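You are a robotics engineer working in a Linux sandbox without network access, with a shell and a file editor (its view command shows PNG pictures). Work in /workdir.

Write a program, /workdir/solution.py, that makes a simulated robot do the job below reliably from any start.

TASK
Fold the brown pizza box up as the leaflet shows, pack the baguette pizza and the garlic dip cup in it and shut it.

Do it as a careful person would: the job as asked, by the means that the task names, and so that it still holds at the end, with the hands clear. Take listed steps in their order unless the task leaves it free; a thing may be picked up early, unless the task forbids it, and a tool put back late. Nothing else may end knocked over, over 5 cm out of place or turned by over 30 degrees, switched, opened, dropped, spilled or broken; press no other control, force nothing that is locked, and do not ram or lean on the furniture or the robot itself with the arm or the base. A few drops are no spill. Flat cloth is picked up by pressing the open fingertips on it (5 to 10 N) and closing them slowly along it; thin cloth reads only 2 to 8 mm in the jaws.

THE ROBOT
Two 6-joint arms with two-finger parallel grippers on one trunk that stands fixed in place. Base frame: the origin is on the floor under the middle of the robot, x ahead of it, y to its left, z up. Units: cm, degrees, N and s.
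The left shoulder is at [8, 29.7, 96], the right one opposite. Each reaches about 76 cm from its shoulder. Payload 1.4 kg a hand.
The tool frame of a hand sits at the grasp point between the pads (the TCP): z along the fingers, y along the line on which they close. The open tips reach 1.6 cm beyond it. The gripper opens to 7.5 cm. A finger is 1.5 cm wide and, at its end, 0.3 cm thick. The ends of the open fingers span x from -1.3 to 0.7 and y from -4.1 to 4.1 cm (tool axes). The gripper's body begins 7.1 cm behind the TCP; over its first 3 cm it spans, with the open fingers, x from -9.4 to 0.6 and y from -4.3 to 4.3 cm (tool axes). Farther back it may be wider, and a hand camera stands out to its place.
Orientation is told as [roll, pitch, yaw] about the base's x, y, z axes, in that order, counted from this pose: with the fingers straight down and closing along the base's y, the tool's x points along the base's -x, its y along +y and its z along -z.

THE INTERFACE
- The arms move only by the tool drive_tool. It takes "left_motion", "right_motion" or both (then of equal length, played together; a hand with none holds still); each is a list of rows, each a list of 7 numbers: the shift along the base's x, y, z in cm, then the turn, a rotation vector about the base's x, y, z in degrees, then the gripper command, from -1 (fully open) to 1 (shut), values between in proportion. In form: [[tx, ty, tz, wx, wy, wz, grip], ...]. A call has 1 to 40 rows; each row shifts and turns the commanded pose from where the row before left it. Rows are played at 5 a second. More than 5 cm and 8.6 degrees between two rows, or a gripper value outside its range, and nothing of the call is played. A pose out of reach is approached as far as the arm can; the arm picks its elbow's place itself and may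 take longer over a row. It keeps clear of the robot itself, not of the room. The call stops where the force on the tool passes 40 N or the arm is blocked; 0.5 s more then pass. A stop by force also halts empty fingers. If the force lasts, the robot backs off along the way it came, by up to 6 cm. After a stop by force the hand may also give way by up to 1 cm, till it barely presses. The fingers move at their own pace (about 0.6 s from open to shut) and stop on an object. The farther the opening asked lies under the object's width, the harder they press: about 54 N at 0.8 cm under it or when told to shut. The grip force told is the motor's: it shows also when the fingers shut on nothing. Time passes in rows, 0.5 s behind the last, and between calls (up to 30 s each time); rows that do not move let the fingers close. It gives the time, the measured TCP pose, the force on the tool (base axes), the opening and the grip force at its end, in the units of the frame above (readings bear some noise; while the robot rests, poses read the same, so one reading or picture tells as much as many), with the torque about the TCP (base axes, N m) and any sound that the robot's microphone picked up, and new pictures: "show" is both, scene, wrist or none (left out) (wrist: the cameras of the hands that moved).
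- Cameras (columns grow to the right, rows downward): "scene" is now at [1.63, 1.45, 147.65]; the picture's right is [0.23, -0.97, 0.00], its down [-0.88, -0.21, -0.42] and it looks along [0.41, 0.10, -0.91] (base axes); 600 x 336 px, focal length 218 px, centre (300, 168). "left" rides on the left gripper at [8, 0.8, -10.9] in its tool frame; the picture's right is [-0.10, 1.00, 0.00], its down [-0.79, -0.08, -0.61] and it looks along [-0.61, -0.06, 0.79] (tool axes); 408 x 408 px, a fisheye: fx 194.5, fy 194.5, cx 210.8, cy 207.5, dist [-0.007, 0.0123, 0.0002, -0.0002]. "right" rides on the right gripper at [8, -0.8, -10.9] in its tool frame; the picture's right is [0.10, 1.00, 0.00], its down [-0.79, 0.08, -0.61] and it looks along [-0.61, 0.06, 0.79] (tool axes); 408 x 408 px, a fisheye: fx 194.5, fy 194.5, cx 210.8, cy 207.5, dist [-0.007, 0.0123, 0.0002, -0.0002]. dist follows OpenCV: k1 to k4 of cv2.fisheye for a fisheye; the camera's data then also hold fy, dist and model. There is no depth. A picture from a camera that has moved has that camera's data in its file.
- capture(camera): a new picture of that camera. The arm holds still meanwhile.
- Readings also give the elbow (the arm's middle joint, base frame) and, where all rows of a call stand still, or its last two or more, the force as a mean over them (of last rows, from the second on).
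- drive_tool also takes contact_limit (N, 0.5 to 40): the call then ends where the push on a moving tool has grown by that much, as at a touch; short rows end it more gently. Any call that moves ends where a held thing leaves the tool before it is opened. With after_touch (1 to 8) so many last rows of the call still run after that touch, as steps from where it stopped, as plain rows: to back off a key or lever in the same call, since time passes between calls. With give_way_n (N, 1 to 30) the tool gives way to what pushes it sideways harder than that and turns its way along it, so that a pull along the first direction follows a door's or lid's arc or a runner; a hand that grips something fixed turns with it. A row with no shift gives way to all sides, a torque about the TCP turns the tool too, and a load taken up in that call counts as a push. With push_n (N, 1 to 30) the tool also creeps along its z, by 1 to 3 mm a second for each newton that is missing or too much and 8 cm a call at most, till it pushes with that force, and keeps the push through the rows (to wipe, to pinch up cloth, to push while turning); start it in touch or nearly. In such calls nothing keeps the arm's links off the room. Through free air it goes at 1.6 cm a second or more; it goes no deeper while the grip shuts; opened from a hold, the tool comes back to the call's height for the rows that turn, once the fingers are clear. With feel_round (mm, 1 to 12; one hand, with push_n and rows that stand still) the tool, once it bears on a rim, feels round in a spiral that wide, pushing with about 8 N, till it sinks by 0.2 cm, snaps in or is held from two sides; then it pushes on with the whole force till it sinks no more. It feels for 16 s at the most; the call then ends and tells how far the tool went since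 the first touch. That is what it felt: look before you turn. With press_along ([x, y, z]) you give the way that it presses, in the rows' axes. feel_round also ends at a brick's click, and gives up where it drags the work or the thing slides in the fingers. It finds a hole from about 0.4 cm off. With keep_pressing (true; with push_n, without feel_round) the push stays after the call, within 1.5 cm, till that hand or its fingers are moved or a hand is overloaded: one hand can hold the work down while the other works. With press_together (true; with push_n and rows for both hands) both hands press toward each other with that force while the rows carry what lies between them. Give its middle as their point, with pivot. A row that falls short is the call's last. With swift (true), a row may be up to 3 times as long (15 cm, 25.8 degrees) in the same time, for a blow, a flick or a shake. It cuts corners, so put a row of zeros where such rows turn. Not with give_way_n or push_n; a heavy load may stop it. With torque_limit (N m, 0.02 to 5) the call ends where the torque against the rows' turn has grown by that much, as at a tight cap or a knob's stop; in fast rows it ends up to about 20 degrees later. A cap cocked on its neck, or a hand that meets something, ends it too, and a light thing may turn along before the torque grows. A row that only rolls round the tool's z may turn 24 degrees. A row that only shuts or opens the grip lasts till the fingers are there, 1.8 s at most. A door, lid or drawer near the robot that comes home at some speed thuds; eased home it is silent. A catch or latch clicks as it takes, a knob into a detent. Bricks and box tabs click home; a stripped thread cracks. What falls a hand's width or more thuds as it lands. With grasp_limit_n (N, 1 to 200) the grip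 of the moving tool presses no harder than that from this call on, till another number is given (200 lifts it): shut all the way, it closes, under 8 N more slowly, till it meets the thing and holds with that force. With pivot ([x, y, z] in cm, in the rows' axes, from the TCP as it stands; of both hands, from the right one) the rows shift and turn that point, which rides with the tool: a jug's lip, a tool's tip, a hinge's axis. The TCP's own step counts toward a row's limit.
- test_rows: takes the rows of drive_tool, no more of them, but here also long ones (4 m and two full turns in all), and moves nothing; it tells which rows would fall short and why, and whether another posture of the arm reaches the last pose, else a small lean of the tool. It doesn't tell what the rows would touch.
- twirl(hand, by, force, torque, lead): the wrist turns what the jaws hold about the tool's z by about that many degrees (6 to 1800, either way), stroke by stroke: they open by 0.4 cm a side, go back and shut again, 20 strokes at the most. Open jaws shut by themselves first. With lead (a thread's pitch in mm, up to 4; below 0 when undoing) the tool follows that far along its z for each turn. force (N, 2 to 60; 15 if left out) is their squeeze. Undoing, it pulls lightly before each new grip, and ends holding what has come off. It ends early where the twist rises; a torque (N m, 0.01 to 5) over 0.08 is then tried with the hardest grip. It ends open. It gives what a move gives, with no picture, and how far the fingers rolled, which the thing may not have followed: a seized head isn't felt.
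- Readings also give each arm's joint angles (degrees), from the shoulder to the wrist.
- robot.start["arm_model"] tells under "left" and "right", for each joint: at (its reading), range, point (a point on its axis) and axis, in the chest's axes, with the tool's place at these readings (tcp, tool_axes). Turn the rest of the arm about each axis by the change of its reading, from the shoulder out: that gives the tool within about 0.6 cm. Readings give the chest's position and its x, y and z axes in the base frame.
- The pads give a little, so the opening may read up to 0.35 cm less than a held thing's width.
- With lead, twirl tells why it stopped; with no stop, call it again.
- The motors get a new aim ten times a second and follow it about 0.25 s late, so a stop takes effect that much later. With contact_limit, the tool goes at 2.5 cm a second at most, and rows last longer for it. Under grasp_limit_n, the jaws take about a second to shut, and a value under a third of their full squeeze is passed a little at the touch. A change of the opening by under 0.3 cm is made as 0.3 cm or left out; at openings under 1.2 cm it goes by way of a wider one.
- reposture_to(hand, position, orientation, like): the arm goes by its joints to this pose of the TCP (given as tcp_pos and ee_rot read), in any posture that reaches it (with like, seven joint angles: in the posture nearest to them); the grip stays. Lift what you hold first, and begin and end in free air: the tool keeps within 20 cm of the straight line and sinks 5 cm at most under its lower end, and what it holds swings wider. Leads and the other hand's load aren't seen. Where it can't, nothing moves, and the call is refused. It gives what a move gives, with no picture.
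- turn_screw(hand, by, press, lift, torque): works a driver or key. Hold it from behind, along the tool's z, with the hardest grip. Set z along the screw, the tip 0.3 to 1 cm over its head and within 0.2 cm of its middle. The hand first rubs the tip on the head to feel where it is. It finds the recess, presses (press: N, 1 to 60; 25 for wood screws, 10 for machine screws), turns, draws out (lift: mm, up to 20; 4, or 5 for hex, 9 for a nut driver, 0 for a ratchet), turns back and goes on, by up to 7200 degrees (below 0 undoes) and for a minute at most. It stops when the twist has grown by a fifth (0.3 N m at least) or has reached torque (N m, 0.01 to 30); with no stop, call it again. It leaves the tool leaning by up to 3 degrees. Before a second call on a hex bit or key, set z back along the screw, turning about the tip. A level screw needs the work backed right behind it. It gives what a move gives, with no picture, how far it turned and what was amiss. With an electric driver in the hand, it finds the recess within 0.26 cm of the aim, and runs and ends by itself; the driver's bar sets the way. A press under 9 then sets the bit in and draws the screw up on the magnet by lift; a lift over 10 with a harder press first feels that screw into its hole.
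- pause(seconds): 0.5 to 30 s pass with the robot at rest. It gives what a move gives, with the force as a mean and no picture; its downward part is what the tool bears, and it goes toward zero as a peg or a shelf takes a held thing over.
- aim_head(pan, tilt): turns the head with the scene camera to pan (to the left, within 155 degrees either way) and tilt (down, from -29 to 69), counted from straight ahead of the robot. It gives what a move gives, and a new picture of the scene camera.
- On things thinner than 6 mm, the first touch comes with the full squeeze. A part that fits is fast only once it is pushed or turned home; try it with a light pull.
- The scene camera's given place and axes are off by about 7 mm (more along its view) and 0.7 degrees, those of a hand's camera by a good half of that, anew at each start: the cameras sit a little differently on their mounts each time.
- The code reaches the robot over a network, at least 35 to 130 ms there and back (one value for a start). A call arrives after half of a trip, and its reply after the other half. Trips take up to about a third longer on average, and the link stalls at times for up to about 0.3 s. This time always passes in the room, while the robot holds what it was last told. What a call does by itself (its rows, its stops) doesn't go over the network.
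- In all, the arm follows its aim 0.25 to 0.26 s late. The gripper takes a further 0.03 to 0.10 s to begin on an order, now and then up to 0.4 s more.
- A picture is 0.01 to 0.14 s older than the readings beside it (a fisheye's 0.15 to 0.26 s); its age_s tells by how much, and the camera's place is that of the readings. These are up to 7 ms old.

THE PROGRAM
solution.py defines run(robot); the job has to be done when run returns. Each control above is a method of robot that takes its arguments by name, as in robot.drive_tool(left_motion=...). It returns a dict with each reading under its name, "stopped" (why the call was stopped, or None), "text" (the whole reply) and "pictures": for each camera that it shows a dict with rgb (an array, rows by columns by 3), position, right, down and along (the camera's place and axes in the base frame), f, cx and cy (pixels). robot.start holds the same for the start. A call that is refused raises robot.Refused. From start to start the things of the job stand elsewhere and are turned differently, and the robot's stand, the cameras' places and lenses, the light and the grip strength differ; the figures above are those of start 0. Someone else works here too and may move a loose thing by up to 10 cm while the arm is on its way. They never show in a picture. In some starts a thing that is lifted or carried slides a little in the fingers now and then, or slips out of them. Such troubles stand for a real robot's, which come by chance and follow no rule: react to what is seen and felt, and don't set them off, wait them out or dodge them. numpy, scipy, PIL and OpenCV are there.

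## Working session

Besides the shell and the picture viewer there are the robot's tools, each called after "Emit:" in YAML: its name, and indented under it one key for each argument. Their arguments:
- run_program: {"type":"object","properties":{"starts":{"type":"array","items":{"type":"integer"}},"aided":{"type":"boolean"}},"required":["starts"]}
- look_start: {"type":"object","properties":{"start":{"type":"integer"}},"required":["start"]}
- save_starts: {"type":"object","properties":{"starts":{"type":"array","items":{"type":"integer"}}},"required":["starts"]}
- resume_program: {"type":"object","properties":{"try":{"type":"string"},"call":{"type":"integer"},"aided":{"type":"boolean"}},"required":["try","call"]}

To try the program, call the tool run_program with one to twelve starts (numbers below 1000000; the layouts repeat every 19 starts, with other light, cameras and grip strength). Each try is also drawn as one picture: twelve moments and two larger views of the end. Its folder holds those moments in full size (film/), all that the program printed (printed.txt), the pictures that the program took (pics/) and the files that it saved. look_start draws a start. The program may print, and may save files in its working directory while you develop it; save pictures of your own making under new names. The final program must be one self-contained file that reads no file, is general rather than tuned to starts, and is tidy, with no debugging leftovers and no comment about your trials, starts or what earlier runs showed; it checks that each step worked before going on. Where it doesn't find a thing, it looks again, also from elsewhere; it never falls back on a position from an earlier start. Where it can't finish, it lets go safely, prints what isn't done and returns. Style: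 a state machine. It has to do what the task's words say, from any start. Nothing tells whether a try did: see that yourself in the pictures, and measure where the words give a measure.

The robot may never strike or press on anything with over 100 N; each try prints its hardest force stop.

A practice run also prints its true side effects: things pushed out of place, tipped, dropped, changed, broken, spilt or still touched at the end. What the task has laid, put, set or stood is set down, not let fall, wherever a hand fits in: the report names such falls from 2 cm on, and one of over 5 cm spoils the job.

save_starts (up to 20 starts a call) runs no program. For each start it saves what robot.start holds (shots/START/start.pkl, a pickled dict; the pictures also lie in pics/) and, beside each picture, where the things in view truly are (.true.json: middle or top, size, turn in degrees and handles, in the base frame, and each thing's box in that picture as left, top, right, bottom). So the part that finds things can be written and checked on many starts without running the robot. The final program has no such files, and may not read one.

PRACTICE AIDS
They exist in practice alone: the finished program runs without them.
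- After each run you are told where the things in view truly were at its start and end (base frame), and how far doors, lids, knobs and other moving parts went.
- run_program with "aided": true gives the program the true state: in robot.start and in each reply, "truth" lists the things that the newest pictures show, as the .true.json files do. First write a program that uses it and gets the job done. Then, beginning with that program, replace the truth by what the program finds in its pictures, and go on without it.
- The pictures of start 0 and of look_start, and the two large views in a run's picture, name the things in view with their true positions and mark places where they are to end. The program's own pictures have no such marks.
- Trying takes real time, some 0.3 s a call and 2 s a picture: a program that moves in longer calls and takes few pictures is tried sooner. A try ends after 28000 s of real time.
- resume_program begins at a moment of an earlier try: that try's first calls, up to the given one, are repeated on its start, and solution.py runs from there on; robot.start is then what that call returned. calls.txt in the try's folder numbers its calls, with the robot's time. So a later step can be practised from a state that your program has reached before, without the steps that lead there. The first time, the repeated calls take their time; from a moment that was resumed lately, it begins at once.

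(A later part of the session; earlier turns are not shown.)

```bash
cd /workdir && cat src/m_work* src/p_job*
```

```text
# ---------------------------------------------------------------- working by sight

def slanted(azimuth, slant):
    return np.array([sin(slant) * cos(azimuth), sin(slant) * sin(azimuth), -cos(slant)])


class Worker:
    """The skills that the steps of the job share: looking, holding, sliding the box and carrying food."""

    def __init__(self, robot):
        self.body, self.scene = Body(robot), Scene()
        self.sight, self.mover = Sight(self.body, self.scene), Mover(self.body, self.scene)
        self.holding = {}
        self.packed = []

    # Looking

    def look(self, camera):
        shot = self.sight.shoot(camera)
        return shot if self.sight.observe(shot) else None

    def view(self, hands, target, distance, sights, yaws=range(-90, 91, 30)):
        """Takes a hand to where it sees the target along one of the sights, each given with its cost."""
        options = [Option(hand, view, cost + self.mover.way(hand, view.pose) / 60 + abs(yaw - np.mean(yaws)) / 400)
                   for sight, cost in sights for yaw in yaws for view in [Viewpoint(target, distance, sight, yaw)]
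                   for hand in hands if hand not in self.mover.busy and view.pose[2, 3] > self.scene.table + 5]
        option = self.mover.choose(options, self.scene.obstacles() + [0, 0, 0, 1.5])
        if option:
            self.mover.travel(option.hand, option.move.pose, OPEN)
        return option

    def inspect(self, *names, within=2., hands=HANDS):
        """Measures folds, from other places too if one picture leaves them in doubt."""
        used = []
        for _ in range(2 + len(names)):
            name = max(names, key=self.sight.spread)
            if self.sight.spread(name) < within:
                return
            target = place(self.scene.box @ panel_frames(self.scene.angles)[name], SCATTER[name].mean(0))
            sights = [-Z] + [slanted(azimuth, slant) for azimuth in range(0, 360, 45) for slant in (20, 40)]
            marks = np.array([self.sight.telling(target - 23 * sight, name) for sight in sights])
            costs = 1 - marks / marks.max() + [sum(np.linalg.norm(sight - s) < .4 for n, s in used if n == name) / 2 for sight in sights]
            option = self.view(hands, target, 23, list(zip(sights, costs)))
            if option is None:
                break
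            used.append((name, option.move.pose[:3, :3] @ turn(Y, -10)[:, 2]))
            self.look(option.hand)
        if max(map(self.sight.spread, names)) > 2 * within:
            raise Setback('cannot see how the %s stands' % name)

    def approach(self, option):
        """Goes to hover over the box and takes its bearings from there; tells whether the box is still in its place."""
        before, hand, goal = self.scene.box, option.hand, option.move.hover()
        self.mover.make_way(option)
        self.mover.travel(hand, goal.pose, goal.width)
        if not self.look(hand) and not self.look('scene'):
            raise Setback('the box is not where it was')
        shift, spin = apart(before, self.scene.box)
        return shift < 1.5 and spin < 4

    def spot_food(self, shot):
        for name in FOOD:
            pose = find_food(self.sight, shot, name, self.scene.table + CARD * (name in self.packed))
            if pose is not None:
                self.scene.food[name] = pose

    def find_closely(self, name):
        """Measures a food from above with a hand's camera."""
        for attempt in range(3):
            if attempt or name not in self.scene.food:
                self.scene.food.pop(name, None)
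                for hand in HANDS:
                    self.mover.park(hand)
                self.body.aim_head(*HEAD_VIEWS[attempt])
                self.spot_food(self.sight.shoot('scene'))
            if name in self.scene.food:
                spot = self.scene.food[name][:3, 3]
                sights = [(-Z, 0)] + [(slanted(azimuth, slant), slant / 80) for azimuth in range(-90, 91, 45) for slant in (20, 40)]
                option = self.view(HANDS, spot, 25, sights)
                if option and self.see_food(option.hand, name) is not None:
                    return self.scene.food[name]
        raise Setback('the %s is not in sight' % name)

    def see_food(self, hand, name, held=False):
        """Looks for a food round its last known pose."""
        scene, shot = self.scene, self.sight.shoot(hand)
        self.sight.observe(shot, span=0)
        near = scene.food[name]
        inside = abs((inverse(scene.box) @ near)[:2, 3]).max() < 9
        pose = find_food(self.sight, shot, name, near[2, 3] if held else scene.table + CARD * inside, near)
        if pose is not None:
            scene.food[name] = pose
        return pose

    # Holding the box

    def own_side(self, hand):
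        """The ways from the box to this hand's end of it and to its shoulder."""
        box = self.scene.box
        return [(1 if hand == 'left' else -1) * box[:3, 1], unit((SHOULDER[hand] - box[:3, 3]) * [1, 1, 0])]

    def plan_hold(self, hand, spots, force, avoid, least, leans=(20, 35), without=()):
        """A way to hold the box down at one of the spots that keeps off the spheres `avoid`."""
        presses = [(Press(R, place(self.scene.box, spot), force), cost + .1 * k)
                   for k, spot in enumerate(spots) for R, cost in free_axes(self.own_side(hand), leans)]
        options = [Option(hand, press, cost + max(3 - room, 0) / 2) for press, cost in presses
                   for room in [gap(np.vstack(arm_balls(hand, joints_of(hand, press.landing()[-1].pose), 0)), avoid)] if room > .8]
        return self.mover.choose(options, self.scene.obstacles(without), least=least)

    def hold(self, option):
        hand, press = option.hand, option.move
        self.mover.travel(hand, press.hover().pose, 0.)
        self.holding[hand] = press
        self.mover.busy.add(hand)
        self.body.move(hand, press.landing()[0], speed=2.5)
        if not self.body.move(hand, *press.landing()[1:], speed=.7, wait=1):
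            raise Setback('the %s hand cannot hold the box down' % hand)

    def let_go(self):
        for hand in list(self.holding):
            self.body.move(hand, *self.holding.pop(hand).leaving())
            self.mover.busy.discard(hand)

    # Placing the box

    def plan_slide(self, station):
        scene = self.scene
        options = [Option(hand, Slide(scene.box, station, spot, yaw, roll), abs(roll) / 60 + abs(spot[1] - 4) / 30 + abs(spot[0]) / 15)
                   for hand in HANDS for spot in ((0, 4), (0, 0), (3, 4), (-3, 4))
                   for yaw in range(-120, 121, 30) for roll in (0, 15, -15, 30)]
        return self.mover.choose(options, np.vstack([scene.food_balls(), scene.clutter]))

    def slide(self, station):
        """Draws the box to a station, after taking the food out of its way."""
        for _ in range(4):
            shift, spin = apart(self.scene.box, station)
            self.clear(station)
            if shift < 1.2 and spin < 3.5:
                return
            option = self.plan_slide(station) or self.plan_slide(between(self.scene.box, station, .5))
            if option is None:
                raise Setback('cannot slide the box')
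            hand, slide = option.hand, option.move
            if not self.approach(option):
                continue
            slide.start = self.scene.box @ slide.grip
            self.body.move(hand, slide.landing()[0], speed=2.5)
            if self.body.move(hand, *slide.landing()[1:], speed=.7, wait=1):
                self.body.move(hand, *slide.drawing(), speed=1, spin=2, wait=2)
            self.body.move(hand, *slide.leaving(), wait=1)
            self.sight.box_may_move(1 + shift / 10, 2 + spin / 5, slide.box_at(1))
            if not self.look('scene') and not self.look(hand):
                raise Setback('lost sight of the box')
            self.look(hand)

    def planned(self, planner):
        """The planner's choice; if the arms cannot do it here, the box is first slid to where they can."""
        for _ in range(3):
            plan = planner(0.)
            if plan:
                return plan
            here, station = self.scene.box, None
            for self.scene.box in self.layout().stations(np.r_[here[:2, 3], atan(here[1, 0], here[0, 0])])[:180:3]:
                if planner(.35):
                    station = self.scene.box
                    break
            self.scene.box = here
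            if station is None:
                break
            self.slide(station)
        raise Setback('the arms cannot reach for the next move')

    # Carrying food

    def layout(self):
        return Layout(self.scene, [name for name in self.scene.food if name not in self.packed])

    def clear(self, station):
        """Sets aside the food that is in the way of the work at this station."""
        for _ in range(4):
            moves = self.layout().clearing(station)[1]
            if not moves:
                return
            name, places = moves[0]
            self.find_closely(name)
            self.bring(name, places)

    def plan_carry(self, name, places):
        """The best way to take a food to one of the places, each given with its cost."""
        scene, start = self.scene, self.scene.food[name]
        snug = np.vstack([scene.box_balls(), scene.food_balls([name])])
        ends = [(end, cost + apart(start, end)[1] / 400) for pose, cost in places[:12] + places[12::len(places) // 12 + 1]
                for yaw in range(0, 360, 180 if name == 'baguette' else 30) for end in [pose @ frame(turn(Z, yaw), 0 * Z)]]
        options = [Option(hand, Carry(name, start, end, grasp), cost + extra) for hand in HANDS for grasp, cost in grasps(name)
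                   if self.mover.ease(hand, [Goal(start @ grasp, OPEN)], scene.clutter, 0, snug) > 0 for end, extra in ends]
        return self.mover.choose(options, scene.clutter, snug)

    def bring(self, name, places):
        """Carries a food to one of the places or, if no one grip does for that, nearer."""
        option = self.plan_carry(name, places) or self.plan_carry(name, self.layout().nearer(name))
        if option is None:
            raise Setback('no way to carry the ' + name)
        self.mover.make_way(option)
        self.pick(option.hand, name, option.move)
        self.put(option.hand, name, option.move)

    def pick(self, hand, name, carry):
        self.mover.travel(hand, carry.hover().pose, OPEN)
        seen = self.see_food(hand, name)
        if seen is None or apart(carry.start, seen)[0] > 2 or apart(carry.start, seen)[1] > 12:
            raise Setback('the %s has been moved' % name)
        carry.start = seen
        self.body.move(hand, carry.hover(), carry.at(seen, OPEN, 2.5))
        if not self.body.move(hand, carry.taking(), speed=.8, wait=1):
            raise Setback('the fingers do not get round the ' + name)
        self.body.move(hand, Goal(width=carry.food.grip), wait=9, grasp_limit_n=5)
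        self.check_held(hand, name)

    def put(self, hand, name, carry):
        scene, body = self.scene, self.body
        del scene.food[name]
        if not body.move(hand, *carry.carrying(scene.obstacles()), speed=1.5, spin=6, wait=2):
            self.check_held(hand, name)
            carry = Carry(name, body.pose(hand) @ inverse(carry.grasp), carry.start, carry.grasp)  # back to where it lay
            body.move(hand, *carry.carrying(scene.obstacles()), speed=1.5, spin=6, wait=2)
        self.check_held(hand, name)
        scene.food[name] = held = body.pose(hand) @ inverse(carry.grasp)
        seen = self.see_food(hand, name, held=True)  # it may have slid in the fingers
        if seen is not None and apart(held, seen)[0] < 4:
            carry.grasp = inverse(seen) @ body.pose(hand)
        body.move(hand, carry.at(carry.end, lift=held[2, 3] - carry.end[2, 3]), carry.setting(), speed=.8, wait=2)
        body.move(hand, *carry.leaving(), wait=1)
        scene.food[name] = carry.end
        self.see_food(hand, name)

    def check_held(self, hand, name):
        if self.body.squeeze(hand) < 1.2 or self.body.width(hand) > FOOD[name].width + .3:
            raise Setback('the %s is not in the fingers' % name)


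# ---------------------------------------------------------------- the job

HOME = np.array([40., 15, 2])  # x, y and yaw of the box where both arms reach all its folds
HEAD_VIEWS = ((10, 58), (-10, 55), (28, 52))


class Job(Folder):
    """The state machine. Each state does what is still missing of its step, checks it, and names the next state."""

    def survey(self):
        for hand in HANDS:
            self.mover.park(hand)
        for pan, tilt in HEAD_VIEWS:
            self.body.aim_head(pan, tilt)
            shot = self.sight.shoot('scene')
            if self.sight.find(shot):
                break
        else:
            raise Setback('the box is not in sight')
        self.spot_food(shot)
        map_bench(self.sight, shot)
        for hand, v in zip(HANDS, (10, -2)):
            for azimuth, slant, yaw in ((0, 10, 0), (45, 25, 50), (-45, 25, -50), (180, 15, 0)):
                sights = [(slanted(azimuth, slant), 0)] + [(slanted(a, s), .2 + s / 200) for a in (-40, 0, 40) for s in (20, 40)]
                if self.view([hand], place(self.scene.box, [0, v, 0]), 28, sights, (yaw - 25, yaw, yaw + 25)):
                    self.look(hand)
            self.mover.park(hand)
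        shot = self.look('scene')
        if shot is None:
            raise Setback('the box is not in sight')
        self.spot_food(shot)
        map_bench(self.sight, shot)
        return 'make_room'

    def make_room(self):
        self.slide(self.layout().stations(HOME)[0])
        return 'raise_sides'

    def raise_sides(self):
        for name in ('side+', 'side-'):
            self.crease(name, 84.5, 152)
        return 'fold_ears'

    def fold_ears(self):
        for ear in EARS:
            self.sweep_ear(ear, *((70, 143) if ear[0] == 'f' else (76, 150)))
        for name in ('side+', 'side-'):
            self.straighten(name)
        return 'roll_front'

    def roll_front(self):
        self.crease('inner', 13, 60)
        self.roll_over()
        return 'lock_front'

    def lock_front(self):
        self.press_tabs()
        return 'crease_lid'

    def crease_lid(self):
        for name in ('wing+', 'wing-'):
            self.crease(name, 86, 154)
        self.crease('flap', 61, 122)
        return 'raise_back'

    def raise_back(self):
        self.lift_lid()
        return 'pack'

    def pack(self):
        for name in FOOD:
            for _ in range(4):
                self.find_closely(name)
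                if self.inside(name):
                    break
                self.bring(name, self.berths(name))
            else:
                raise Setback('the %s does not lie well in the box' % name)
            self.packed = sorted({*self.packed, name})
        return 'shut'

    def shut(self):
        self.shut_lid()
        return 'done'
```

```bash
cd /workdir && cat src/n_folder* devkit.py r.py mk.sh L M
```

```text
# ---------------------------------------------------------------- the steps of the folding

ROLLS = (0, -15, 15, -28, 28)


class Folder(Worker):
    """Plans and carries out each kind of fold."""

    def bend_of(self, name):
        return sum(self.scene.angles[panel] for panel in FLAPS[name].panels)

    def plan_stroke(self, name, goal, least):
        flap, bend = FLAPS[name], self.bend_of(name)
        needed = .6 if bend > 65 and goal < 100 else 1
        options = [Option(hand, stroke, 3 * (1 - effort) + abs(roll) / 70 + abs(along) / 25 + self.mover.way(hand, stroke.hover().pose) / 150)
                   for flip in (1, -1) for roll in ROLLS for along in (0, -flap.spread, flap.spread) for effort in (1, .92)
                   for stroke in [Stroke(self.scene.box, flap, bend, goal, along, roll, flip, needed * effort)] for hand in HANDS]
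        return self.mover.choose(options, self.scene.obstacles(flap.panels + (EARS if name.startswith('side') else ())), least=least)

    def stroke(self, name, goal):
        """One stroke towards the overbend `goal`; gives the bend that it aimed at."""
        flap, body = FLAPS[name], self.body
        option = self.planned(lambda least: self.plan_stroke(name, goal, least))
        if not self.approach(option):
            return 0
        hand, stroke = option.hand, Stroke(self.scene.box, flap, option.move.bend, goal, *option.move.choices)
        body.move(hand, stroke.hover(), stroke.landing()[0], speed=2.5)
        down = body.move(hand, *stroke.landing()[1:], speed=.6, wait=1)
        stroke.anchor(body.pose(hand), body.width(hand))
        if down and body.move(hand, *stroke.taking(), speed=.6, wait=4, grasp_limit_n=8):
            if stroke.bend < 30 and body.squeeze(hand) > 4:
                stroke.feel(body.pose(hand), body.width(hand))
            body.move(hand, *stroke.bending(), speed=1.3, spin=3.5, wait=25 if stroke.end > 135 else 3, grasp_limit_n=stroke.squeeze)
        body.move(hand, *stroke.leaving(), wait=1)
        self.sight.box_may_move(.3, 1)
        self.sight.expect(max(stroke.gain() / 2, 5), **{flap.panels[-1]: stroke.bend + .8 * stroke.gain()})
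        for ear in EARS if name.startswith('side') and stroke.end > 100 else ():
            self.sight.may_bend(3 * (ear[-1] == name[-1]), **{ear: 1})
        self.inspect(flap.panels[-1], hands=[hand])
        return stroke.end

    def crease(self, name, wanted, goal):
        """Strokes a flap until it stays bent by `wanted`; `goal` is the overbend that should do it."""
        for _ in range(14):
            self.inspect(FLAPS[name].panels[-1])
            before = self.bend_of(name)
            if before >= wanted:
                return
            if self.stroke(name, goal) >= goal and self.bend_of(name) > min(before + 2, wanted - 8):
                goal = min(goal + (wanted + 2 - self.bend_of(name)) / .58, 168)
        raise Setback('the %s does not stay bent' % name)

    def straighten(self, side):
        """Brings a side upright again that the work on its ears has pushed out."""
        for least in (84, 81, 79):
            self.inspect(side)
            if self.bend_of(side) < least:
                self.stroke(side, 92)

    # The ears

    def plan_ear(self, ear, end, least):
        scene, hand = self.scene, 'left' if ear[0] == 'b' else 'right'
        side, (away, home) = 'side' + ear[-1], self.own_side(hand)
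        out = (1 if ear[-1] == '+' else -1) * scene.box[:3, 0]
        axes = [(R, cost + .3 * (R[:, 2] @ away > -.1)) for R, cost in free_axes([away, unit(away + out), out, home], (10, 20, 30))]
        room = scene.obstacles((ear, side)), scene.box_balls(set(PANELS) - {side}), least
        first = self.mover.choose([Option(hand, sweep, cost + 2 * sweep.tipping())
                                   for R, cost in axes for sweep in [EarSweep(scene, ear, 85, R, R)]], *room)
        if first is None:
            return None
        R0 = first.move.R0
        turns = [np.degrees(Rotation.from_matrix(R @ R0.T).magnitude()) for R, _ in axes]
        whole = self.mover.choose([Option(hand, sweep, cost / 2 + by / 200 + sweep.touch(end)[3] / 3)
                                   for (R, cost), by in zip(axes, turns) if by < 110 for sweep in [EarSweep(scene, ear, end, R0, R)]], *room)
        spots = [(0, v if hand == 'right' else -v, CARD) for v in (4, 7)]
        hold = whole and self.plan_hold(other(hand), spots, -20 * Z, swept(whole), least)
        return hold and (whole, hold)

    def sweep_ear(self, ear, wanted, end):
        scene, body, sight, side = self.scene, self.body, self.sight, 'side' + ear[-1]
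        for _ in range(5):
            self.inspect(ear, side, within=3)
            if scene.angles[ear] >= wanted:
                return
            if scene.angles[side] < 72:
                self.straighten(side)
            option, hold = self.planned(lambda least: self.plan_ear(ear, end, least))
            self.hold(hold)
            if self.approach(option):
                hand, sweep = option.hand, EarSweep(scene, ear, end, option.move.R0, option.move.R1)
                if body.move(hand, *sweep.starting(), speed=1.2):
                    body.move(hand, *sweep.ending(), speed=1.2, wait=10)
                body.move(hand, *sweep.leaving(), wait=1)
                sight.box_may_move(.3, 1.5)
                sight.may_bend(5, **{side: 1})
                sight.expect(22, **{ear: 65})
            self.let_go()
            self.inspect(ear, side, within=3)
            if scene.angles[ear] > 50:
                end = min(end + (wanted + 4 - scene.angles[ear]) / .58, 172)
        raise Setback('an ear does not stay in')

    # The front wall

    def plan_roll(self, least):
        scene = self.scene
        options = [Option('right', Roll(scene.box, roll, flip), abs(roll) / 70) for flip in (1, -1) for roll in ROLLS]
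        roll = self.mover.choose(options, scene.obstacles(FRONT), least=least)
        hold = roll and self.plan_hold('left', [(0, 4, CARD), (0, 7, CARD)], -26 * Z - 4 * scene.box[:3, 1], swept(roll), least)
        return hold and (roll, hold)

    def roll_over(self):
        body = self.body
        option, hold = self.planned(self.plan_roll)
        hand, roll = option.hand, option.move
        self.hold(hold)
        if not self.approach(option):
            raise Setback('the box has been moved')
        roll.box, body.clicks = self.scene.box, 0
        body.move(hand, *roll.landing()[:2])
        body.move(hand, *roll.landing()[2:], speed=.7, wait=2)
        body.move(hand, *roll.raising(), speed=1, spin=3, wait=1)
        over, stalls = 38, 0
        while over < 165 and stalls < 4:
            goals = [roll.turning(o, min(o / 6, 14) + 3 * stalls) for o in np.linspace(over, min(over + 22, 178), 3)[1:]]
            body.move(hand, *goals, speed=.8, spin=3, wait=2, grasp_limit_n=20)
            over, before = roll.turned(roll.inner_tip(body.pose(hand), body.width(hand))), over
            stalls += over < before + 5
        if over < 165:
            body.move(hand, *[roll.turning(o, 2) for o in (over - 15, 60, 45)], roll.goal((-15, 10), 45, 4.8), speed=1.5, spin=5)
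            raise Setback('the inner wall does not roll over')
        body.move(hand, roll.pinching(opening=1.), wait=2)
        body.move(hand, roll.pinching(), wait=6, grasp_limit_n=20)
        body.move(hand, roll.pinching(14), roll.pinching(27), speed=.5, wait=3)
        body.move(hand, *roll.leaving(), speed=1.5)
        self.let_go()
        self.sight.box_may_move(.4, 1.5)
        self.sight.expect(1, **{'front': 89.5, 'top': 80, 'inner': 99, 'fear+': 90, 'fear-': 90})
        self.sight.expect(2, **{'side+': 89, 'side-': 89})

    def press_tabs(self):
        """Presses on the wall's top until both tabs have clicked into their slots."""
        def pressing(u, force, R):
            return Press(self.scene.box[:3, :3] @ R, place(self.scene.box, [u, -9.05, 4.75]), -force * Z)

        axes = [grip_axes(closing, lean, roll) for closing in (X, -X, Y, -Y) for lean in (0, 12, -12) for roll in (0, 12, -12)]
        for u, force in ((0, 20), (4.5, 23), (-4.5, 23), (0, 27)):
            option = self.planned(lambda least: self.mover.choose(
                [Option(hand, pressing(u, force, R), (1 + R[2, 2]) * 8 + abs(R[1, 1]) / 3) for R in axes for hand in HANDS],
                self.scene.obstacles(FRONT), least=least))
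            hand, R = option.hand, self.scene.box[:3, :3].T @ option.move.R
            if self.approach(option):
                press = pressing(u, force, R)
                self.body.move(hand, press.hover(), press.landing()[0])
                self.body.move(hand, *press.landing()[1:], speed=.4, wait=4)
                self.body.move(hand, *press.leaving())
            if self.body.clicks >= 2:
                self.sight.lock(**dict(zip(FRONT + ('side+', 'side-'), (89.4, 86, 93, 89.5, 89.5, 89, 89))))
                return
        raise Setback('the tabs do not click')

    # The back wall

    def plan_lid(self, least):
        scene, lift = self.scene, None
        obstacles = scene.obstacles(LID)
        if scene.opened() < 14:
            lift = self.mover.choose([Option('left', LidLift(scene, top, roll, flip), abs(roll) / 100 + (80 - top) / 30)
                                      for top in (80, 70, 60) for roll in (*ROLLS, 38, -38) for flip in (1, -1)], obstacles, least=least)
            if lift is None:
                return None
        push = self.mover.choose([Option('left', LidPush(scene, 106, u, rolls, 1), cost + abs(u) / 20)
                                  for u in (0, 3, -3) for rolls, cost in LidPush.ROLLS], obstacles, least=least)
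        hold = push and self.plan_hold('right', [(0, -2, CARD), (3, -2, CARD), (0, -4, CARD), (3, -4.5, CARD)], -20 * Z,
                                       np.vstack([scene.lid_balls(90, 100, 110), swept(lift or push), swept(push)]), least, (20, 35, 45))
        return hold and self.plan_shut(least) and (lift or push, hold)

    def lift_lid(self):
        """Bends the back wall and the lid up past upright; they then stay raised at a slant."""
        scene, body, sight = self.scene, self.body, self.sight
        for _ in range(5):
            option, hold = self.planned(self.plan_lid)
            hand, move = option.hand, option.move
            self.hold(hold)
            if not self.approach(option):
                self.let_go()
                continue
            move.box = scene.box
            if isinstance(move, LidLift):
                body.move(hand, move.hover(), move.goal(0, 4.), speed=1.5, wait=1)
                body.move(hand, move.goal(0, 0.), wait=6, grasp_limit_n=20)
                body.move(hand, *move.lifting(), spin=5, wait=8)
                body.move(hand, *move.lowering(), spin=5, wait=1)
                body.move(hand, *move.leaving())
                sight.expect(3, back=14, lid=5)
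            else:
                body.move(hand, *move.pushing(), spin=5, wait=15)
                body.move(hand, *move.leaving(38), speed=3, wait=1)
                sight.expect(3, back=28, lid=7)
            sight.box_may_move(.3, 1.5)
            sight.may_bend(8, back=1, lid=.2)
            sight.may_bend(3, flap=1)
            self.let_go()
            self.inspect('back', 'lid', within=3)
            if isinstance(move, LidPush) and scene.opened() > 24:
                return
        raise Setback('the lid does not stay up')

    # Shutting

    def plan_shut(self, least):
        scene = self.scene
        for u in (3.5, -3.5):
            shut = self.mover.choose([Option('left', LidShut(scene, u, rolls, 1), cost) for rolls, cost in LidPush.ROLLS],
                                     np.vstack([scene.food_balls(), scene.clutter]), least=least)
            hold = shut and self.plan_hold('right', [(-2 * u, -9.25, 4.65)], -12 * Z,
                                           np.vstack([scene.lid_balls(130, 145, 160), swept(shut)]), least, (40, 50, 58), FRONT)
            if hold:
                return shut, hold
        return None

    def shut_lid(self):
        body = self.body
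        option, hold = self.planned(self.plan_shut)
        hand, shut = option.hand, option.move
        self.hold(hold)
        if not self.approach(option):
            raise Setback('the box has been moved')
        shut.box = self.scene.box
        body.move(hand, *shut.pushing(), spin=5, wait=3)
        body.move(hand, *shut.reaching(), speed=1, spin=4, wait=1, grasp_limit_n=12)
        body.move(hand, *shut.bending(), speed=1, spin=4, wait=2)
        body.move(hand, *shut.entering(), speed=1, spin=4, wait=2)
        body.move(hand, *shut.closing(), speed=.6, spin=4, wait=45)
        body.move(hand, shut.pressing(0), shut.pressing(0, 1.5), speed=.4)
        body.move(hand, shut.pressing(0, 6), wait=1)
        self.let_go()

    # Packing

    def inside(self, name):
        """Tells whether the food lies on the box's floor, clear of the walls."""
        spine = place(inverse(self.scene.box), np.c_[Layout.spine(name, self.scene.food[name]), np.zeros(5)])
        return abs(spine[:, :2] - [0, .2]).max() + FOOD[name].width / 2 < 8.3

    def berths(self, name):
        """Places in the box for a food, each with its cost. The baguette has most room aslant, off the middle."""
        if name == 'baguette':
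            spots = [(*(side * np.clip(room, 0, 3) * [1 if yaw > 90 else -1, 1]), yaw, .8 * max(-room.min(), 0))
                     for yaw in (0, 22, 45, 68, 90, 112, 135, 158) for side in (1, -1)
                     for room in [4.4 - 4.9 * abs(np.array([cos(yaw), sin(yaw)]))]]
        else:
            taken = place(inverse(self.scene.box), np.c_[Layout.spine('baguette', self.scene.food['baguette']), np.zeros(5)])
            spots = [(u, v, 0, max(7.8 - room, 0) / 3 + np.hypot(u, v) / 20) for u in np.linspace(-4.3, 4.3, 5) for v in np.linspace(-4.3, 4.3, 5)
                     for room in [cdist([(u, v + .4)], taken[:, :2]).min()] if room > 6.1]
        return [(self.scene.box @ frame(turn(Z, yaw), [u, v + .4, CARD]), cost) for u, v, yaw, cost in sorted(spots, key=lambda spot: spot[3])]

# ---- dev only
import pickle, os, builtins, time
def print(*a): builtins.print(*a,file=open('log.txt','a'))
f2=lambda a,n=2: ' '.join(f'{x:.{n}f}' for x in np.ravel(a))
SHORT={'left side':'side-','right side':'side+','left front ear':'fear-','right front ear':'fear+','left back ear':'bear-','right back ear':'bear+','front wall':'front','wall top':'top','inner wall':'inner','back wall':'back','lid':'lid','left lid wing':'wing-','right lid wing':'wing+','lid flap':'flap'}
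class Spy:
    """wraps the robot: counts calls, keeps truth, prints oddities"""
    def __init__(s,robot,n=0):
        s.r=robot; s.n=n; s.Refused=robot.Refused; s.start=robot.start; s.ang={}; s.T={}; s.t=0; s.take(robot.start)
    def take(s,r):
        t=r.get('truth') or []; s.t=r.get('t',s.t)
        if isinstance(t,dict): t=t['things']
        for a in t:
            n=a['name'].replace('brown pizza box ',''); s.T[n]=a
            if n in SHORT: s.ang[SHORT[n]]=a['now']
    def box(s):
        b=s.T.get('brown pizza box')
        return frame(turn(Z,b['yaw']),[*b['centre'][:2],74]) if b else np.eye(4)
    def __getattr__(s,k):
        f=getattr(s.r,k)
        def g(**a):
            B=s.box(); r=f(**a); s.n+=1; s.take(r); d=step_between(B,s.box())
            if np.hypot(*d[:2])>.4 or abs(d[5])>2: print(f'  #{s.n} box moved',f2(d[[0,1,5]],1))
            for l in r.get('text','').split('\n'):
                if k!='capture' and l and not l.startswith(('t:','left_','right_','chest','head','left joints','right joints','stops so','picture')): print(f'  #{s.n} !',l[:110])
            return r
        return g
SPY=None
_observe=Sight.observe
def observe(self,shot,*a,**k):
    before=self.state.copy(),self.doubt.copy(),dict(self.postures); t=time.time()
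    ok=_observe(self,shot,*a,**k); s=SPY
    if s is None: return ok
    v=shot.view
    if KEEP: pickle.dump(dict(pic=v.lens,camera=v.camera,rest=shot[1:],before=before,after=self.state.copy(),mounts=self.mounts,ang=dict(s.ang),T=dict(s.T),food=dict(self.scene.food)),open(f'shot_{s.n:04d}.pkl','wb'))
    d=step_between(s.box(),self.scene.box)
    off=' '.join(f'{n}={self.scene.angles[n]:.0f}/{s.ang[n]:.0f}~{self.spread(n):.0f}' for n in s.ang if abs(self.scene.angles[n]-s.ang[n])>3)
    if VERBOSE or not ok or off!=getattr(self,'off',''): print(f'  #{s.n} see {v.camera[0]} {"ok" if ok else "NO"} {self.last[0]} {self.last[1]:.2f}',f2(d[[0,1,2,5]],1) if s.T else '',off)
    self.off=off
    return ok
Sight.observe=observe; KEEP=True; VERBOSE=True
def state(keys=None):
    s=SPY; old=vars(s).get('old',{}); s.old=dict(s.ang)
    keys=keys.split() if keys else [k for k,v in s.ang.items() if abs(v-old.get(k,0))>1.5]
    return f"#{s.n} "+' '.join(f'{k}={s.ang[k]:.0f}' for k in keys)
def wrap(cls,name,before=None,after=None):
    f=getattr(cls,name)
    def g(self,*a,**k):
        if before: before(self,*a,**k)
        r=f(self,*a,**k)
        if after: after(self,r,*a,**k)
        return r
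    setattr(cls,name,g)
def xyy(T): return f2([T[0,3],T[1,3],atan(T[1,0],T[0,0])],1)
wrap(Worker,'slide',lambda s,st: print('SLIDE',xyy(s.scene.box),'->',xyy(st)),lambda s,r,st: print('  slid',xyy(s.scene.box)))
wrap(Worker,'plan_slide',None,lambda s,r,st: print('  slide from',xyy(s.scene.box),r and (r.hand,f2(r.move.grip[:2,3],0),f2(r.move.grip[:3,1],1),f2(r.move.grip[:3,2],1))))
def foodtruth(n):
    t=SPY.T.get({'cup':'garlic dip cup','baguette':'baguette pizza'}[n]); return f2([*t['centre'],t['yaw'],t['tilt']],1) if t else ''
wrap(Worker,'pick',lambda s,h,n,c: print('CARRY',h,n,xyy(c.start),'->',xyy(c.end),'true',foodtruth(n)))
wrap(Worker,'see_food',None,lambda s,r,h,n,**k: print(f'  #{SPY.n} food',n,k or '',r is not None and xyy(r),'true',foodtruth(n)))
wrap(Worker,'check_held',lambda s,h,n: print(f'  #{SPY.n} held',h,s.body.width(h),s.body.squeeze(h),f2(s.body.pose(h)[:3,2],1),'true',foodtruth(n)))
wrap(Stroke,'anchor',None,lambda s,r,p,w: print(f'STROKE #{SPY.n} t{SPY.t:.0f} from {s.bend:.0f} end {s.end:.0f}',f2(s.choices,1),f'inset {s.inset:.2f} z {s.tip[2]-s.crease[2]:.2f} skew {s.skew:.1f}'))
wrap(Stroke,'feel',None,lambda s,r,p,w: print(f'  felt {s.inset:.2f}'))
wrap(Stroke,'gain',lambda s: vars(s).get('told') or (print('  ->',state()),setattr(s,'told',1)))
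def save(tag,job):
    body=job.body; r,rd=body.robot,body.reading; body.robot=body.reading=None
    class P(pickle.Pickler):
        def reducer_override(self,o):
            if isinstance(o,type) and o.__name__ in globals() and globals()[o.__name__] is o: return eval,('__import__("builtins").CLASSES["%s"]'%o.__name__,)
            return NotImplemented
    P(open(f'state_{SPY.n}.pkl','wb')).dump((SPY.n,SPY.ang,SPY.T,tag,job)); body.robot,body.reading=r,rd
    print(f'=== {tag} at #{SPY.n} t={SPY.t:.0f}',state())
def begin(robot,run=None):
    global SPY,JOB
    SPY=Spy(robot); builtins.CLASSES=globals()
    if robot.start['t']==0: JOB=Job(SPY); return JOB,'survey'
    SPY.n,SPY.ang,SPY.T,tag,JOB=pickle.load(open(f'/workdir/runs/{run[0]}/state_{run[1]}.pkl','rb')); SPY.take(SPY.start)
    JOB.body.robot,JOB.body.reading=SPY,SPY.start; vars(JOB.sight).setdefault('locked',set())
    return JOB,tag
def go(robot,until,run=None):
    job,st=begin(robot,run)
    try:
        while st!=until: st=getattr(job,st)(); save(st,job)
    except Setback as e: print('SETBACK',e); return None
    except Exception as e: oops(e); return None
    return job
def away(): SPY.aim_head(pan=150,tilt=-25)
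def oops(e):
    import traceback
    print('CRASH',repr(e),' < '.join(f'{f.name}: {f.line[:70]}' for f in traceback.extract_tb(e.__traceback__)[::-1][:3]))
wrap(Folder,'sweep_ear',None,lambda s,r,e,*a: print('EAR',e,state()))
VERBOSE=False
def run(robot):
    wrap(Job,'raise_back',lambda s: s.sight.lock(**dict(zip(FRONT + ('side+', 'side-'), (89.4, 86, 93, 89.5, 89.5, 89, 89)))))
    wrap(Job,'shut',lambda s: wrap(Body,'move',None,lambda b,r,h,*a,**k: print('  ',h,r,state('back lid flap wing+ wing-'),f2(place(inverse(JOB.scene.box),b.pose(h)[:3,3]),1),b.width(h),b.squeeze(h),f2(b.force(h),0))))
    go(robot,'done',('061_start0',464))
#!/bin/sh
cat src/*.py devkit.py "$@" > solution.py && python3 -c "import solution"
#!/bin/sh
date; for f in $(ls -d runs/$(ls runs | tail -1 | cut -c1-3)_*); do echo "== $f"; cut -c1-${W:-150} $f/log.txt | tail -${1:-70}; done
#!/bin/sh
export OMP_NUM_THREADS=1 OPENBLAS_NUM_THREADS=1
python3 mock.py $1 0 2 4 6 8 10 12 14 16 18 > /tmp/m0 2>&1 & python3 mock.py $1 1 3 5 7 9 11 13 15 17 > /tmp/m1 2>&1; wait; cat /tmp/m0 /tmp/m1 | cut -c1-260
```

```bash
cd /workdir; cat ed.py off.py mock.py mock2.py
```

```text
def sub(f,a,b,n=1):
    s=open('src/'+f).read(); assert s.count(a)>=1,(f,a); open('src/'+f,'w').write(s.replace(a,b) if n==0 else s.replace(a,b,n))
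def cut(f,a,b,new):
    s=open('src/'+f).read(); i=s.index(a); j=s.index(b,i) if b else len(s); open('src/'+f,'w').write(s[:i]+new+s[j:])
import glob,sys,time,json,pickle
exec(''.join(open(f).read() for f in sorted(glob.glob('src/*.py'))))
f2=lambda a,n=2: ' '.join(f'{x:.{n}f}' for x in np.ravel(a))
class R:
    start=pickle.load(open('shots/0/start.pkl','rb'))
def load(f,when='after'):
    d=pickle.load(open(f,'rb')); b=Body(R); sc=Scene(); S=Sight(b,sc); S.mounts=d['mounts']
    S.state,S.doubt,S.postures=d['before']; sc.food=d['food']
    if when=='after': S.state=d['after']
    S._publish(); return S,Shot(View(d['camera'],d['pic']),*d['rest']),d
def grid(ims,cols,name='view/a.png'):
    H=max(i.shape[0] for i in ims);W=max(i.shape[1] for i in ims)
    ims=[np.pad(np.uint8(i),((0,H-i.shape[0]+2),(0,W-i.shape[1]+2),(0,0))) for i in ims]
    while len(ims)%cols: ims.append(ims[0]*0)
    cv2.imwrite(name,np.vstack([np.hstack(ims[i:i+cols]) for i in range(0,len(ims),cols)])[...,::-1])
def overlay(S,sh,d,state=None,scale=2.2,half=110,at=None):
    state=S.state if state is None else state
    panel,_,outer,px,nm=S._edges(sh,state); im=d['pic']['rgb']; im=np.clip(im*(215/np.percentile(im,90)),0,255).astype(np.uint8)
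    c=np.int32(sh.view.project(S.camera(sh,state),place(S._box(state),at))) if at is not None else np.array([210,125])
    c=np.clip(c,half,np.array(im.shape[1::-1])-half); o=c-half
    im=cv2.resize(im[o[1]:o[1]+2*half,o[0]:o[0]+2*half],None,fx=scale,fy=scale,interpolation=cv2.INTER_CUBIC)
    for p,k in zip(px,outer): cv2.circle(im,tuple(np.int32((p-o+.5)*scale)),1,(0,0,255) if k else (255,0,0),-1)
    return np.ascontiguousarray(im[::-1,::-1]) if sh.view.camera!='scene' else im
def with_truth(S,d):
    x=S.state.copy()
    for n,a in d['ang'].items(): x[4+HINGES.index(n)]=a
    return x
def state(f):
    import builtins; builtins.CLASSES=globals()
    n,ang,T,tag,job=pickle.load(open(f,'rb')); job.body.reading=R.start; vars(job.sight).setdefault('locked',set()); return job
def why(job,hand,goals,obstacles):
    arm=job.body.arms[hand]; out=[]
    for g in goals:
        free=arm.command(g.pose); loaded=free if g.force is None else arm.command(g.pose,g.force,g.at); q=joints_of(hand,g.pose)
        hp,ap=arm_balls(hand,q,g.width); B=np.vstack([hp,ap]); bulky=B[B[:,3]>1]
        out.append(f'[L{min(leeway(free),leeway(loaded)):.0f} b{abs(loaded-free).max():.0f} o{gap(B,obstacles):.1f} t{(bulky[:,2]-bulky[:,3]).min()-job.scene.table:.1f}]')
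    return ' '.join(out)
# offline smoke test: ideal arm, no pictures.  mock.py until layouts...
import sys
exec(open('off.py').read())
NAMES={'baguette':'baguette pizza','cup':'garlic dip cup'}
xyy=lambda T: f2([T[0,3],T[1,3],atan(T[1,0],T[0,0])],0)
class Mock:
    class Refused(Exception): pass
    def __init__(s,k):
        s.start=pickle.load(open(f'shots/{k}/start.pkl','rb')); s.r=dict(s.start,stopped=None,text='heard: click, click'); s.t=0; s.n=0; s.P={}
    def aim_head(s,**a): return dict(s.r)
    def pause(s,seconds): s.t+=seconds; return dict(s.r)
    def capture(s,camera): return s.start
    def drive_tool(s,**a):
        s.n+=1
        for h in HANDS:
            rows=a.get(h+'_motion')
            if rows is None: continue
            assert 1<=len(rows)<=40
            T=s.P.get(h,frame(Rotation.from_euler('xyz',s.r[h+'_ee_rot'],degrees=True).as_matrix()@FINGERS_DOWN,s.r[h+'_tcp_pos']))
            for r in rows:
                assert np.linalg.norm(r[:3])<5 and np.linalg.norm(r[3:6])<8.6 and abs(r[6])<=1
                T=frame(Rotation.from_rotvec(r[3:6],degrees=True).as_matrix()@T[:3,:3],T[:3,3]+r[:3])
            s.P[h]=T; s.r[h+'_tcp_pos']=list(T[:3,3]); s.r[h+'_ee_rot']=list(Rotation.from_matrix(T[:3,:3]@FINGERS_DOWN).as_euler('xyz',degrees=True))
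            s.r[h+'_gripper_width']=(1-rows[-1][6])*OPEN/2; n=len(rows)
        s.t+=n/5+.7
        return dict(s.r)
real_find=find_food
def trial(k,until):
    global find_food
    m=Mock(k); job=Job(m); S,sc=job.sight,job.scene; find_food=real_find
    f=glob.glob(f'runs/*_start{k}/shot_0004.pkl')
    if f: S0,sh,d=load(f[-1]); S.state=S0.state.copy(); S._publish()
    else: sh=S.shoot('scene'); S.find(sh)
    T={t['name']:t for f in glob.glob(f'shots/{k}/pics/*.true.json') for t in json.load(open(f))['things']}
    for n,N in NAMES.items():
        if N in T: sc.food[n]=frame(turn(Z,T[N]['yaw']*(n!='cup')),[*T[N]['centre'][:2],sc.table])
    map_bench(S,sh); out=[f'{k}: edge {sc.front_edge} {sc.right_edge}']
    def observe(shot,**a): m.t+=.3; S.doubt=np.diag(np.minimum(np.diag(S.doubt),1)); return True
    S.observe=observe; S.shoot=lambda c: c; find_food=lambda s,shot,n,foot,near=None,**k: sc.food.get(n)
    job.check_held=lambda h,n: None
    def slide(st,f=job.slide): out.append('slide>'+xyy(st)); f(st)
    def carry(n,p,f=job.bring): out.append(n[:3]+' '+xyy(sc.food[n])+f' ({len(p)})'); f(n,p); out[-1]+='>'+xyy(sc.food[n])
    job.slide,job.bring=slide,carry
    Stroke.anchor=lambda *a: None
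    if 'patch_mock' in globals(): patch_mock(job,m,out)
    st='make_room'; t=time.time()
    try:
        for h in HANDS: job.mover.park(h)
        for _ in range(25):
            if st in (until,'done'): break
            st=getattr(job,st)()
    except Setback as e: out.append(f'SETBACK in {st}: {e}')
    if os.environ.get('DRAW'): draw(job,k)
    print(' | '.join(out),f'[{m.n} calls {m.t:.0f}s cpu {time.time()-t:.0f}s]',flush=True)
import os
ims=[]
def draw(job,k):
    sc=job.scene; im=np.full((280,440,3),255,np.uint8); q=lambda x,y:(int((70-y)*4),int((85-x)*4))
    cv2.line(im,q(sc.front_edge,80),q(sc.front_edge,sc.right_edge),(255,0,0)); cv2.line(im,q(85,sc.right_edge),q(sc.front_edge,sc.right_edge),(255,0,0))
    for b in np.vstack([sc.clutter[sc.clutter[:,2]<sc.table+2],sc.food_balls()]): cv2.circle(im,q(*b[:2]),int(4*b[3]),(0,0,255))
    for p in place(sc.box,sc.box_points()): cv2.circle(im,q(*p[:2]),1,(200,120,0))
    cv2.putText(im,str(k),(4,16),0,.6,(0,0,0),2); ims.append(im); grid(list(ims),3)
if os.path.exists('mock2.py'): exec(open('mock2.py').read())
for k in sys.argv[2:]: trial(int(k),sys.argv[1])
def patch_mock(job,m,out):
    def expect(spread,f=job.sight.expect,**a):
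        if len(a)==1 and list(a)[0][1:4]=='ear': a={k:80 for k in a}; f(1,**{'side'+list(a)[0][-1]:80})
        f(spread,**a)
    job.sight.expect=expect
    Stroke.gain=lambda s: (6 if s.end<100 and s.bend>70 else max(.6*(s.end-11)-s.bend,0))/.8
    Roll.turned=lambda s,t: setattr(s,'o',getattr(s,'o',38)+22) or s.o
```

```bash
cd /workdir && W=200 ./L 80; ls runs/064_start0 | head -40
```

```text
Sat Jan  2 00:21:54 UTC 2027
== runs/064_start0
SLIDE 37.7 16.5 -7.9 -> 38.0 13.0 -6.0
  slide from 37.7 16.5 -7.9 ('left', '0 4', '1.0 0.0 0.0', '0.0 0.0 -1.0')
  #466 see l ok 147 1.00 -0.1 0.0 0.2 0.0 bear+=94/91~1
  #469 box moved 0.3 -2.5 2.0
  #471 see s ok 204 1.00 0.0 -0.2 0.2 -0.0 bear+=94/91~2
  #472 see l ok 151 0.99 0.0 -0.1 0.2 -0.0 
  slid 38.1 13.8 -6.0
  #485 box moved -0.7 -10.2 0.0
  #486 see l ok 331 0.98 -0.1 -0.0 0.2 0.0 bear+=94/91~1 lid=2/-1~1
  #491 see l ok 132 0.67 -0.1 -0.1 0.2 0.2 bear+=94/91~1
  #497 see l ok 253 0.85 -0.0 -0.2 0.2 0.1 lid=3/-0~1
=== pack at #497 t=1297 #497 side-=89 fear-=90 bear-=95 front=89 top=86 back=38 inner=93 side+=89 fear+=90 wing-=92 bear+=91 flap=63 wing+=91
  #499 food baguette  55.1 -7.6 30.0 true 55.3 -7.5 75.3 30.0 0.0
CARRY right baguette 55.1 -7.6 30.0 -> 36.6 4.9 39.1 true 55.3 -7.5 75.3 30.0 0.0
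  #502 food baguette  56.1 -7.3 30.0 true 55.3 -7.5 75.3 30.0 0.0
  #505 ! stopped in row 7 (right hand): the held thing left the tool; the commanded pose is now the measured one
  #505 held right 4.27 4.4 0.3 -0.0 -0.9 true 55.5 -7.4 75.3 30.0 2.0
  #506 held right 4.27 4.6 0.3 0.0 -1.0 true 35.8 4.3 77.3 39.0 2.0
  #507 see r ok 165 0.99 -0.0 -0.1 0.2 0.2 
  #507 food baguette {'held': True} 36.8 4.9 39.0 true 35.8 4.3 77.3 39.0 2.0
  #510 food baguette  36.2 4.5 40.5 true 35.6 4.3 75.6 39.0 0.0
  #512 food baguette  35.9 4.3 40.5 true 35.6 4.3 75.6 39.0 0.0
  #514 food cup  60.6 14.0 0.0 true 61.0 14.1 75.4 53.0 0.0
CARRY left cup 60.6 14.0 0.0 -> 41.3 -0.7 -5.8 true 61.0 14.1 75.4 53.0 0.0
  #517 food cup  61.0 14.1 0.0 true 61.0 14.1 75.4 53.0 0.0
  #520 held left 5.02 7.1 0.1 -0.1 -1.0 true 60.7 14.3 75.5 52.0 0.0
  #521 held left 5.02 6.7 0.1 -0.1 -1.0 true 41.1 -0.2 80.3 47.0 0.0
  #522 food cup {'held': True} 41.1 -0.4 -5.2 true 41.1 -0.2 80.3 47.0 0.0
  #525 food cup  41.4 -0.4 -5.8 true 41.2 -0.4 75.7 47.0 0.0
  #527 food cup  41.3 -0.5 -5.8 true 41.2 -0.4 75.7 47.0 0.0
=== shut at #527 t=1381 #527 
   right True #528 back=38 lid=-0 flap=63 wing+=91 wing-=92 -6.9 -10.6 11.6 0.0 16.1 -0 -1 1
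   right True #529 back=38 lid=-0 flap=63 wing+=91 wing-=92 -7.0 -10.6 6.6 0.0 15.6 -0 0 1
  #530 ! right hand out of reach, approached as far as the arm can: row 13 (row 13: the arm would meet the robot's body
   right False #530 back=38 lid=-0 flap=63 wing+=91 wing-=92 -10.2 -14.1 1.3 0.0 15.8 1 -0 1
SETBACK the right hand cannot hold the box down
calls.txt
film
film.png
log.txt
pics
printed.txt
shot_0466.pkl
shot_0471.pkl
shot_0472.pkl
shot_0478.pkl
shot_0486.pkl
shot_0491.pkl
shot_0497.pkl
shot_0499.pkl
shot_0502.pkl
shot_0507.pkl
shot_0510.pkl
shot_0512.pkl
shot_0514.pkl
shot_0517.pkl
shot_0522.pkl
shot_0525.pkl
shot_0527.pkl
solution.py
state_497.pkl
state_527.pkl
```

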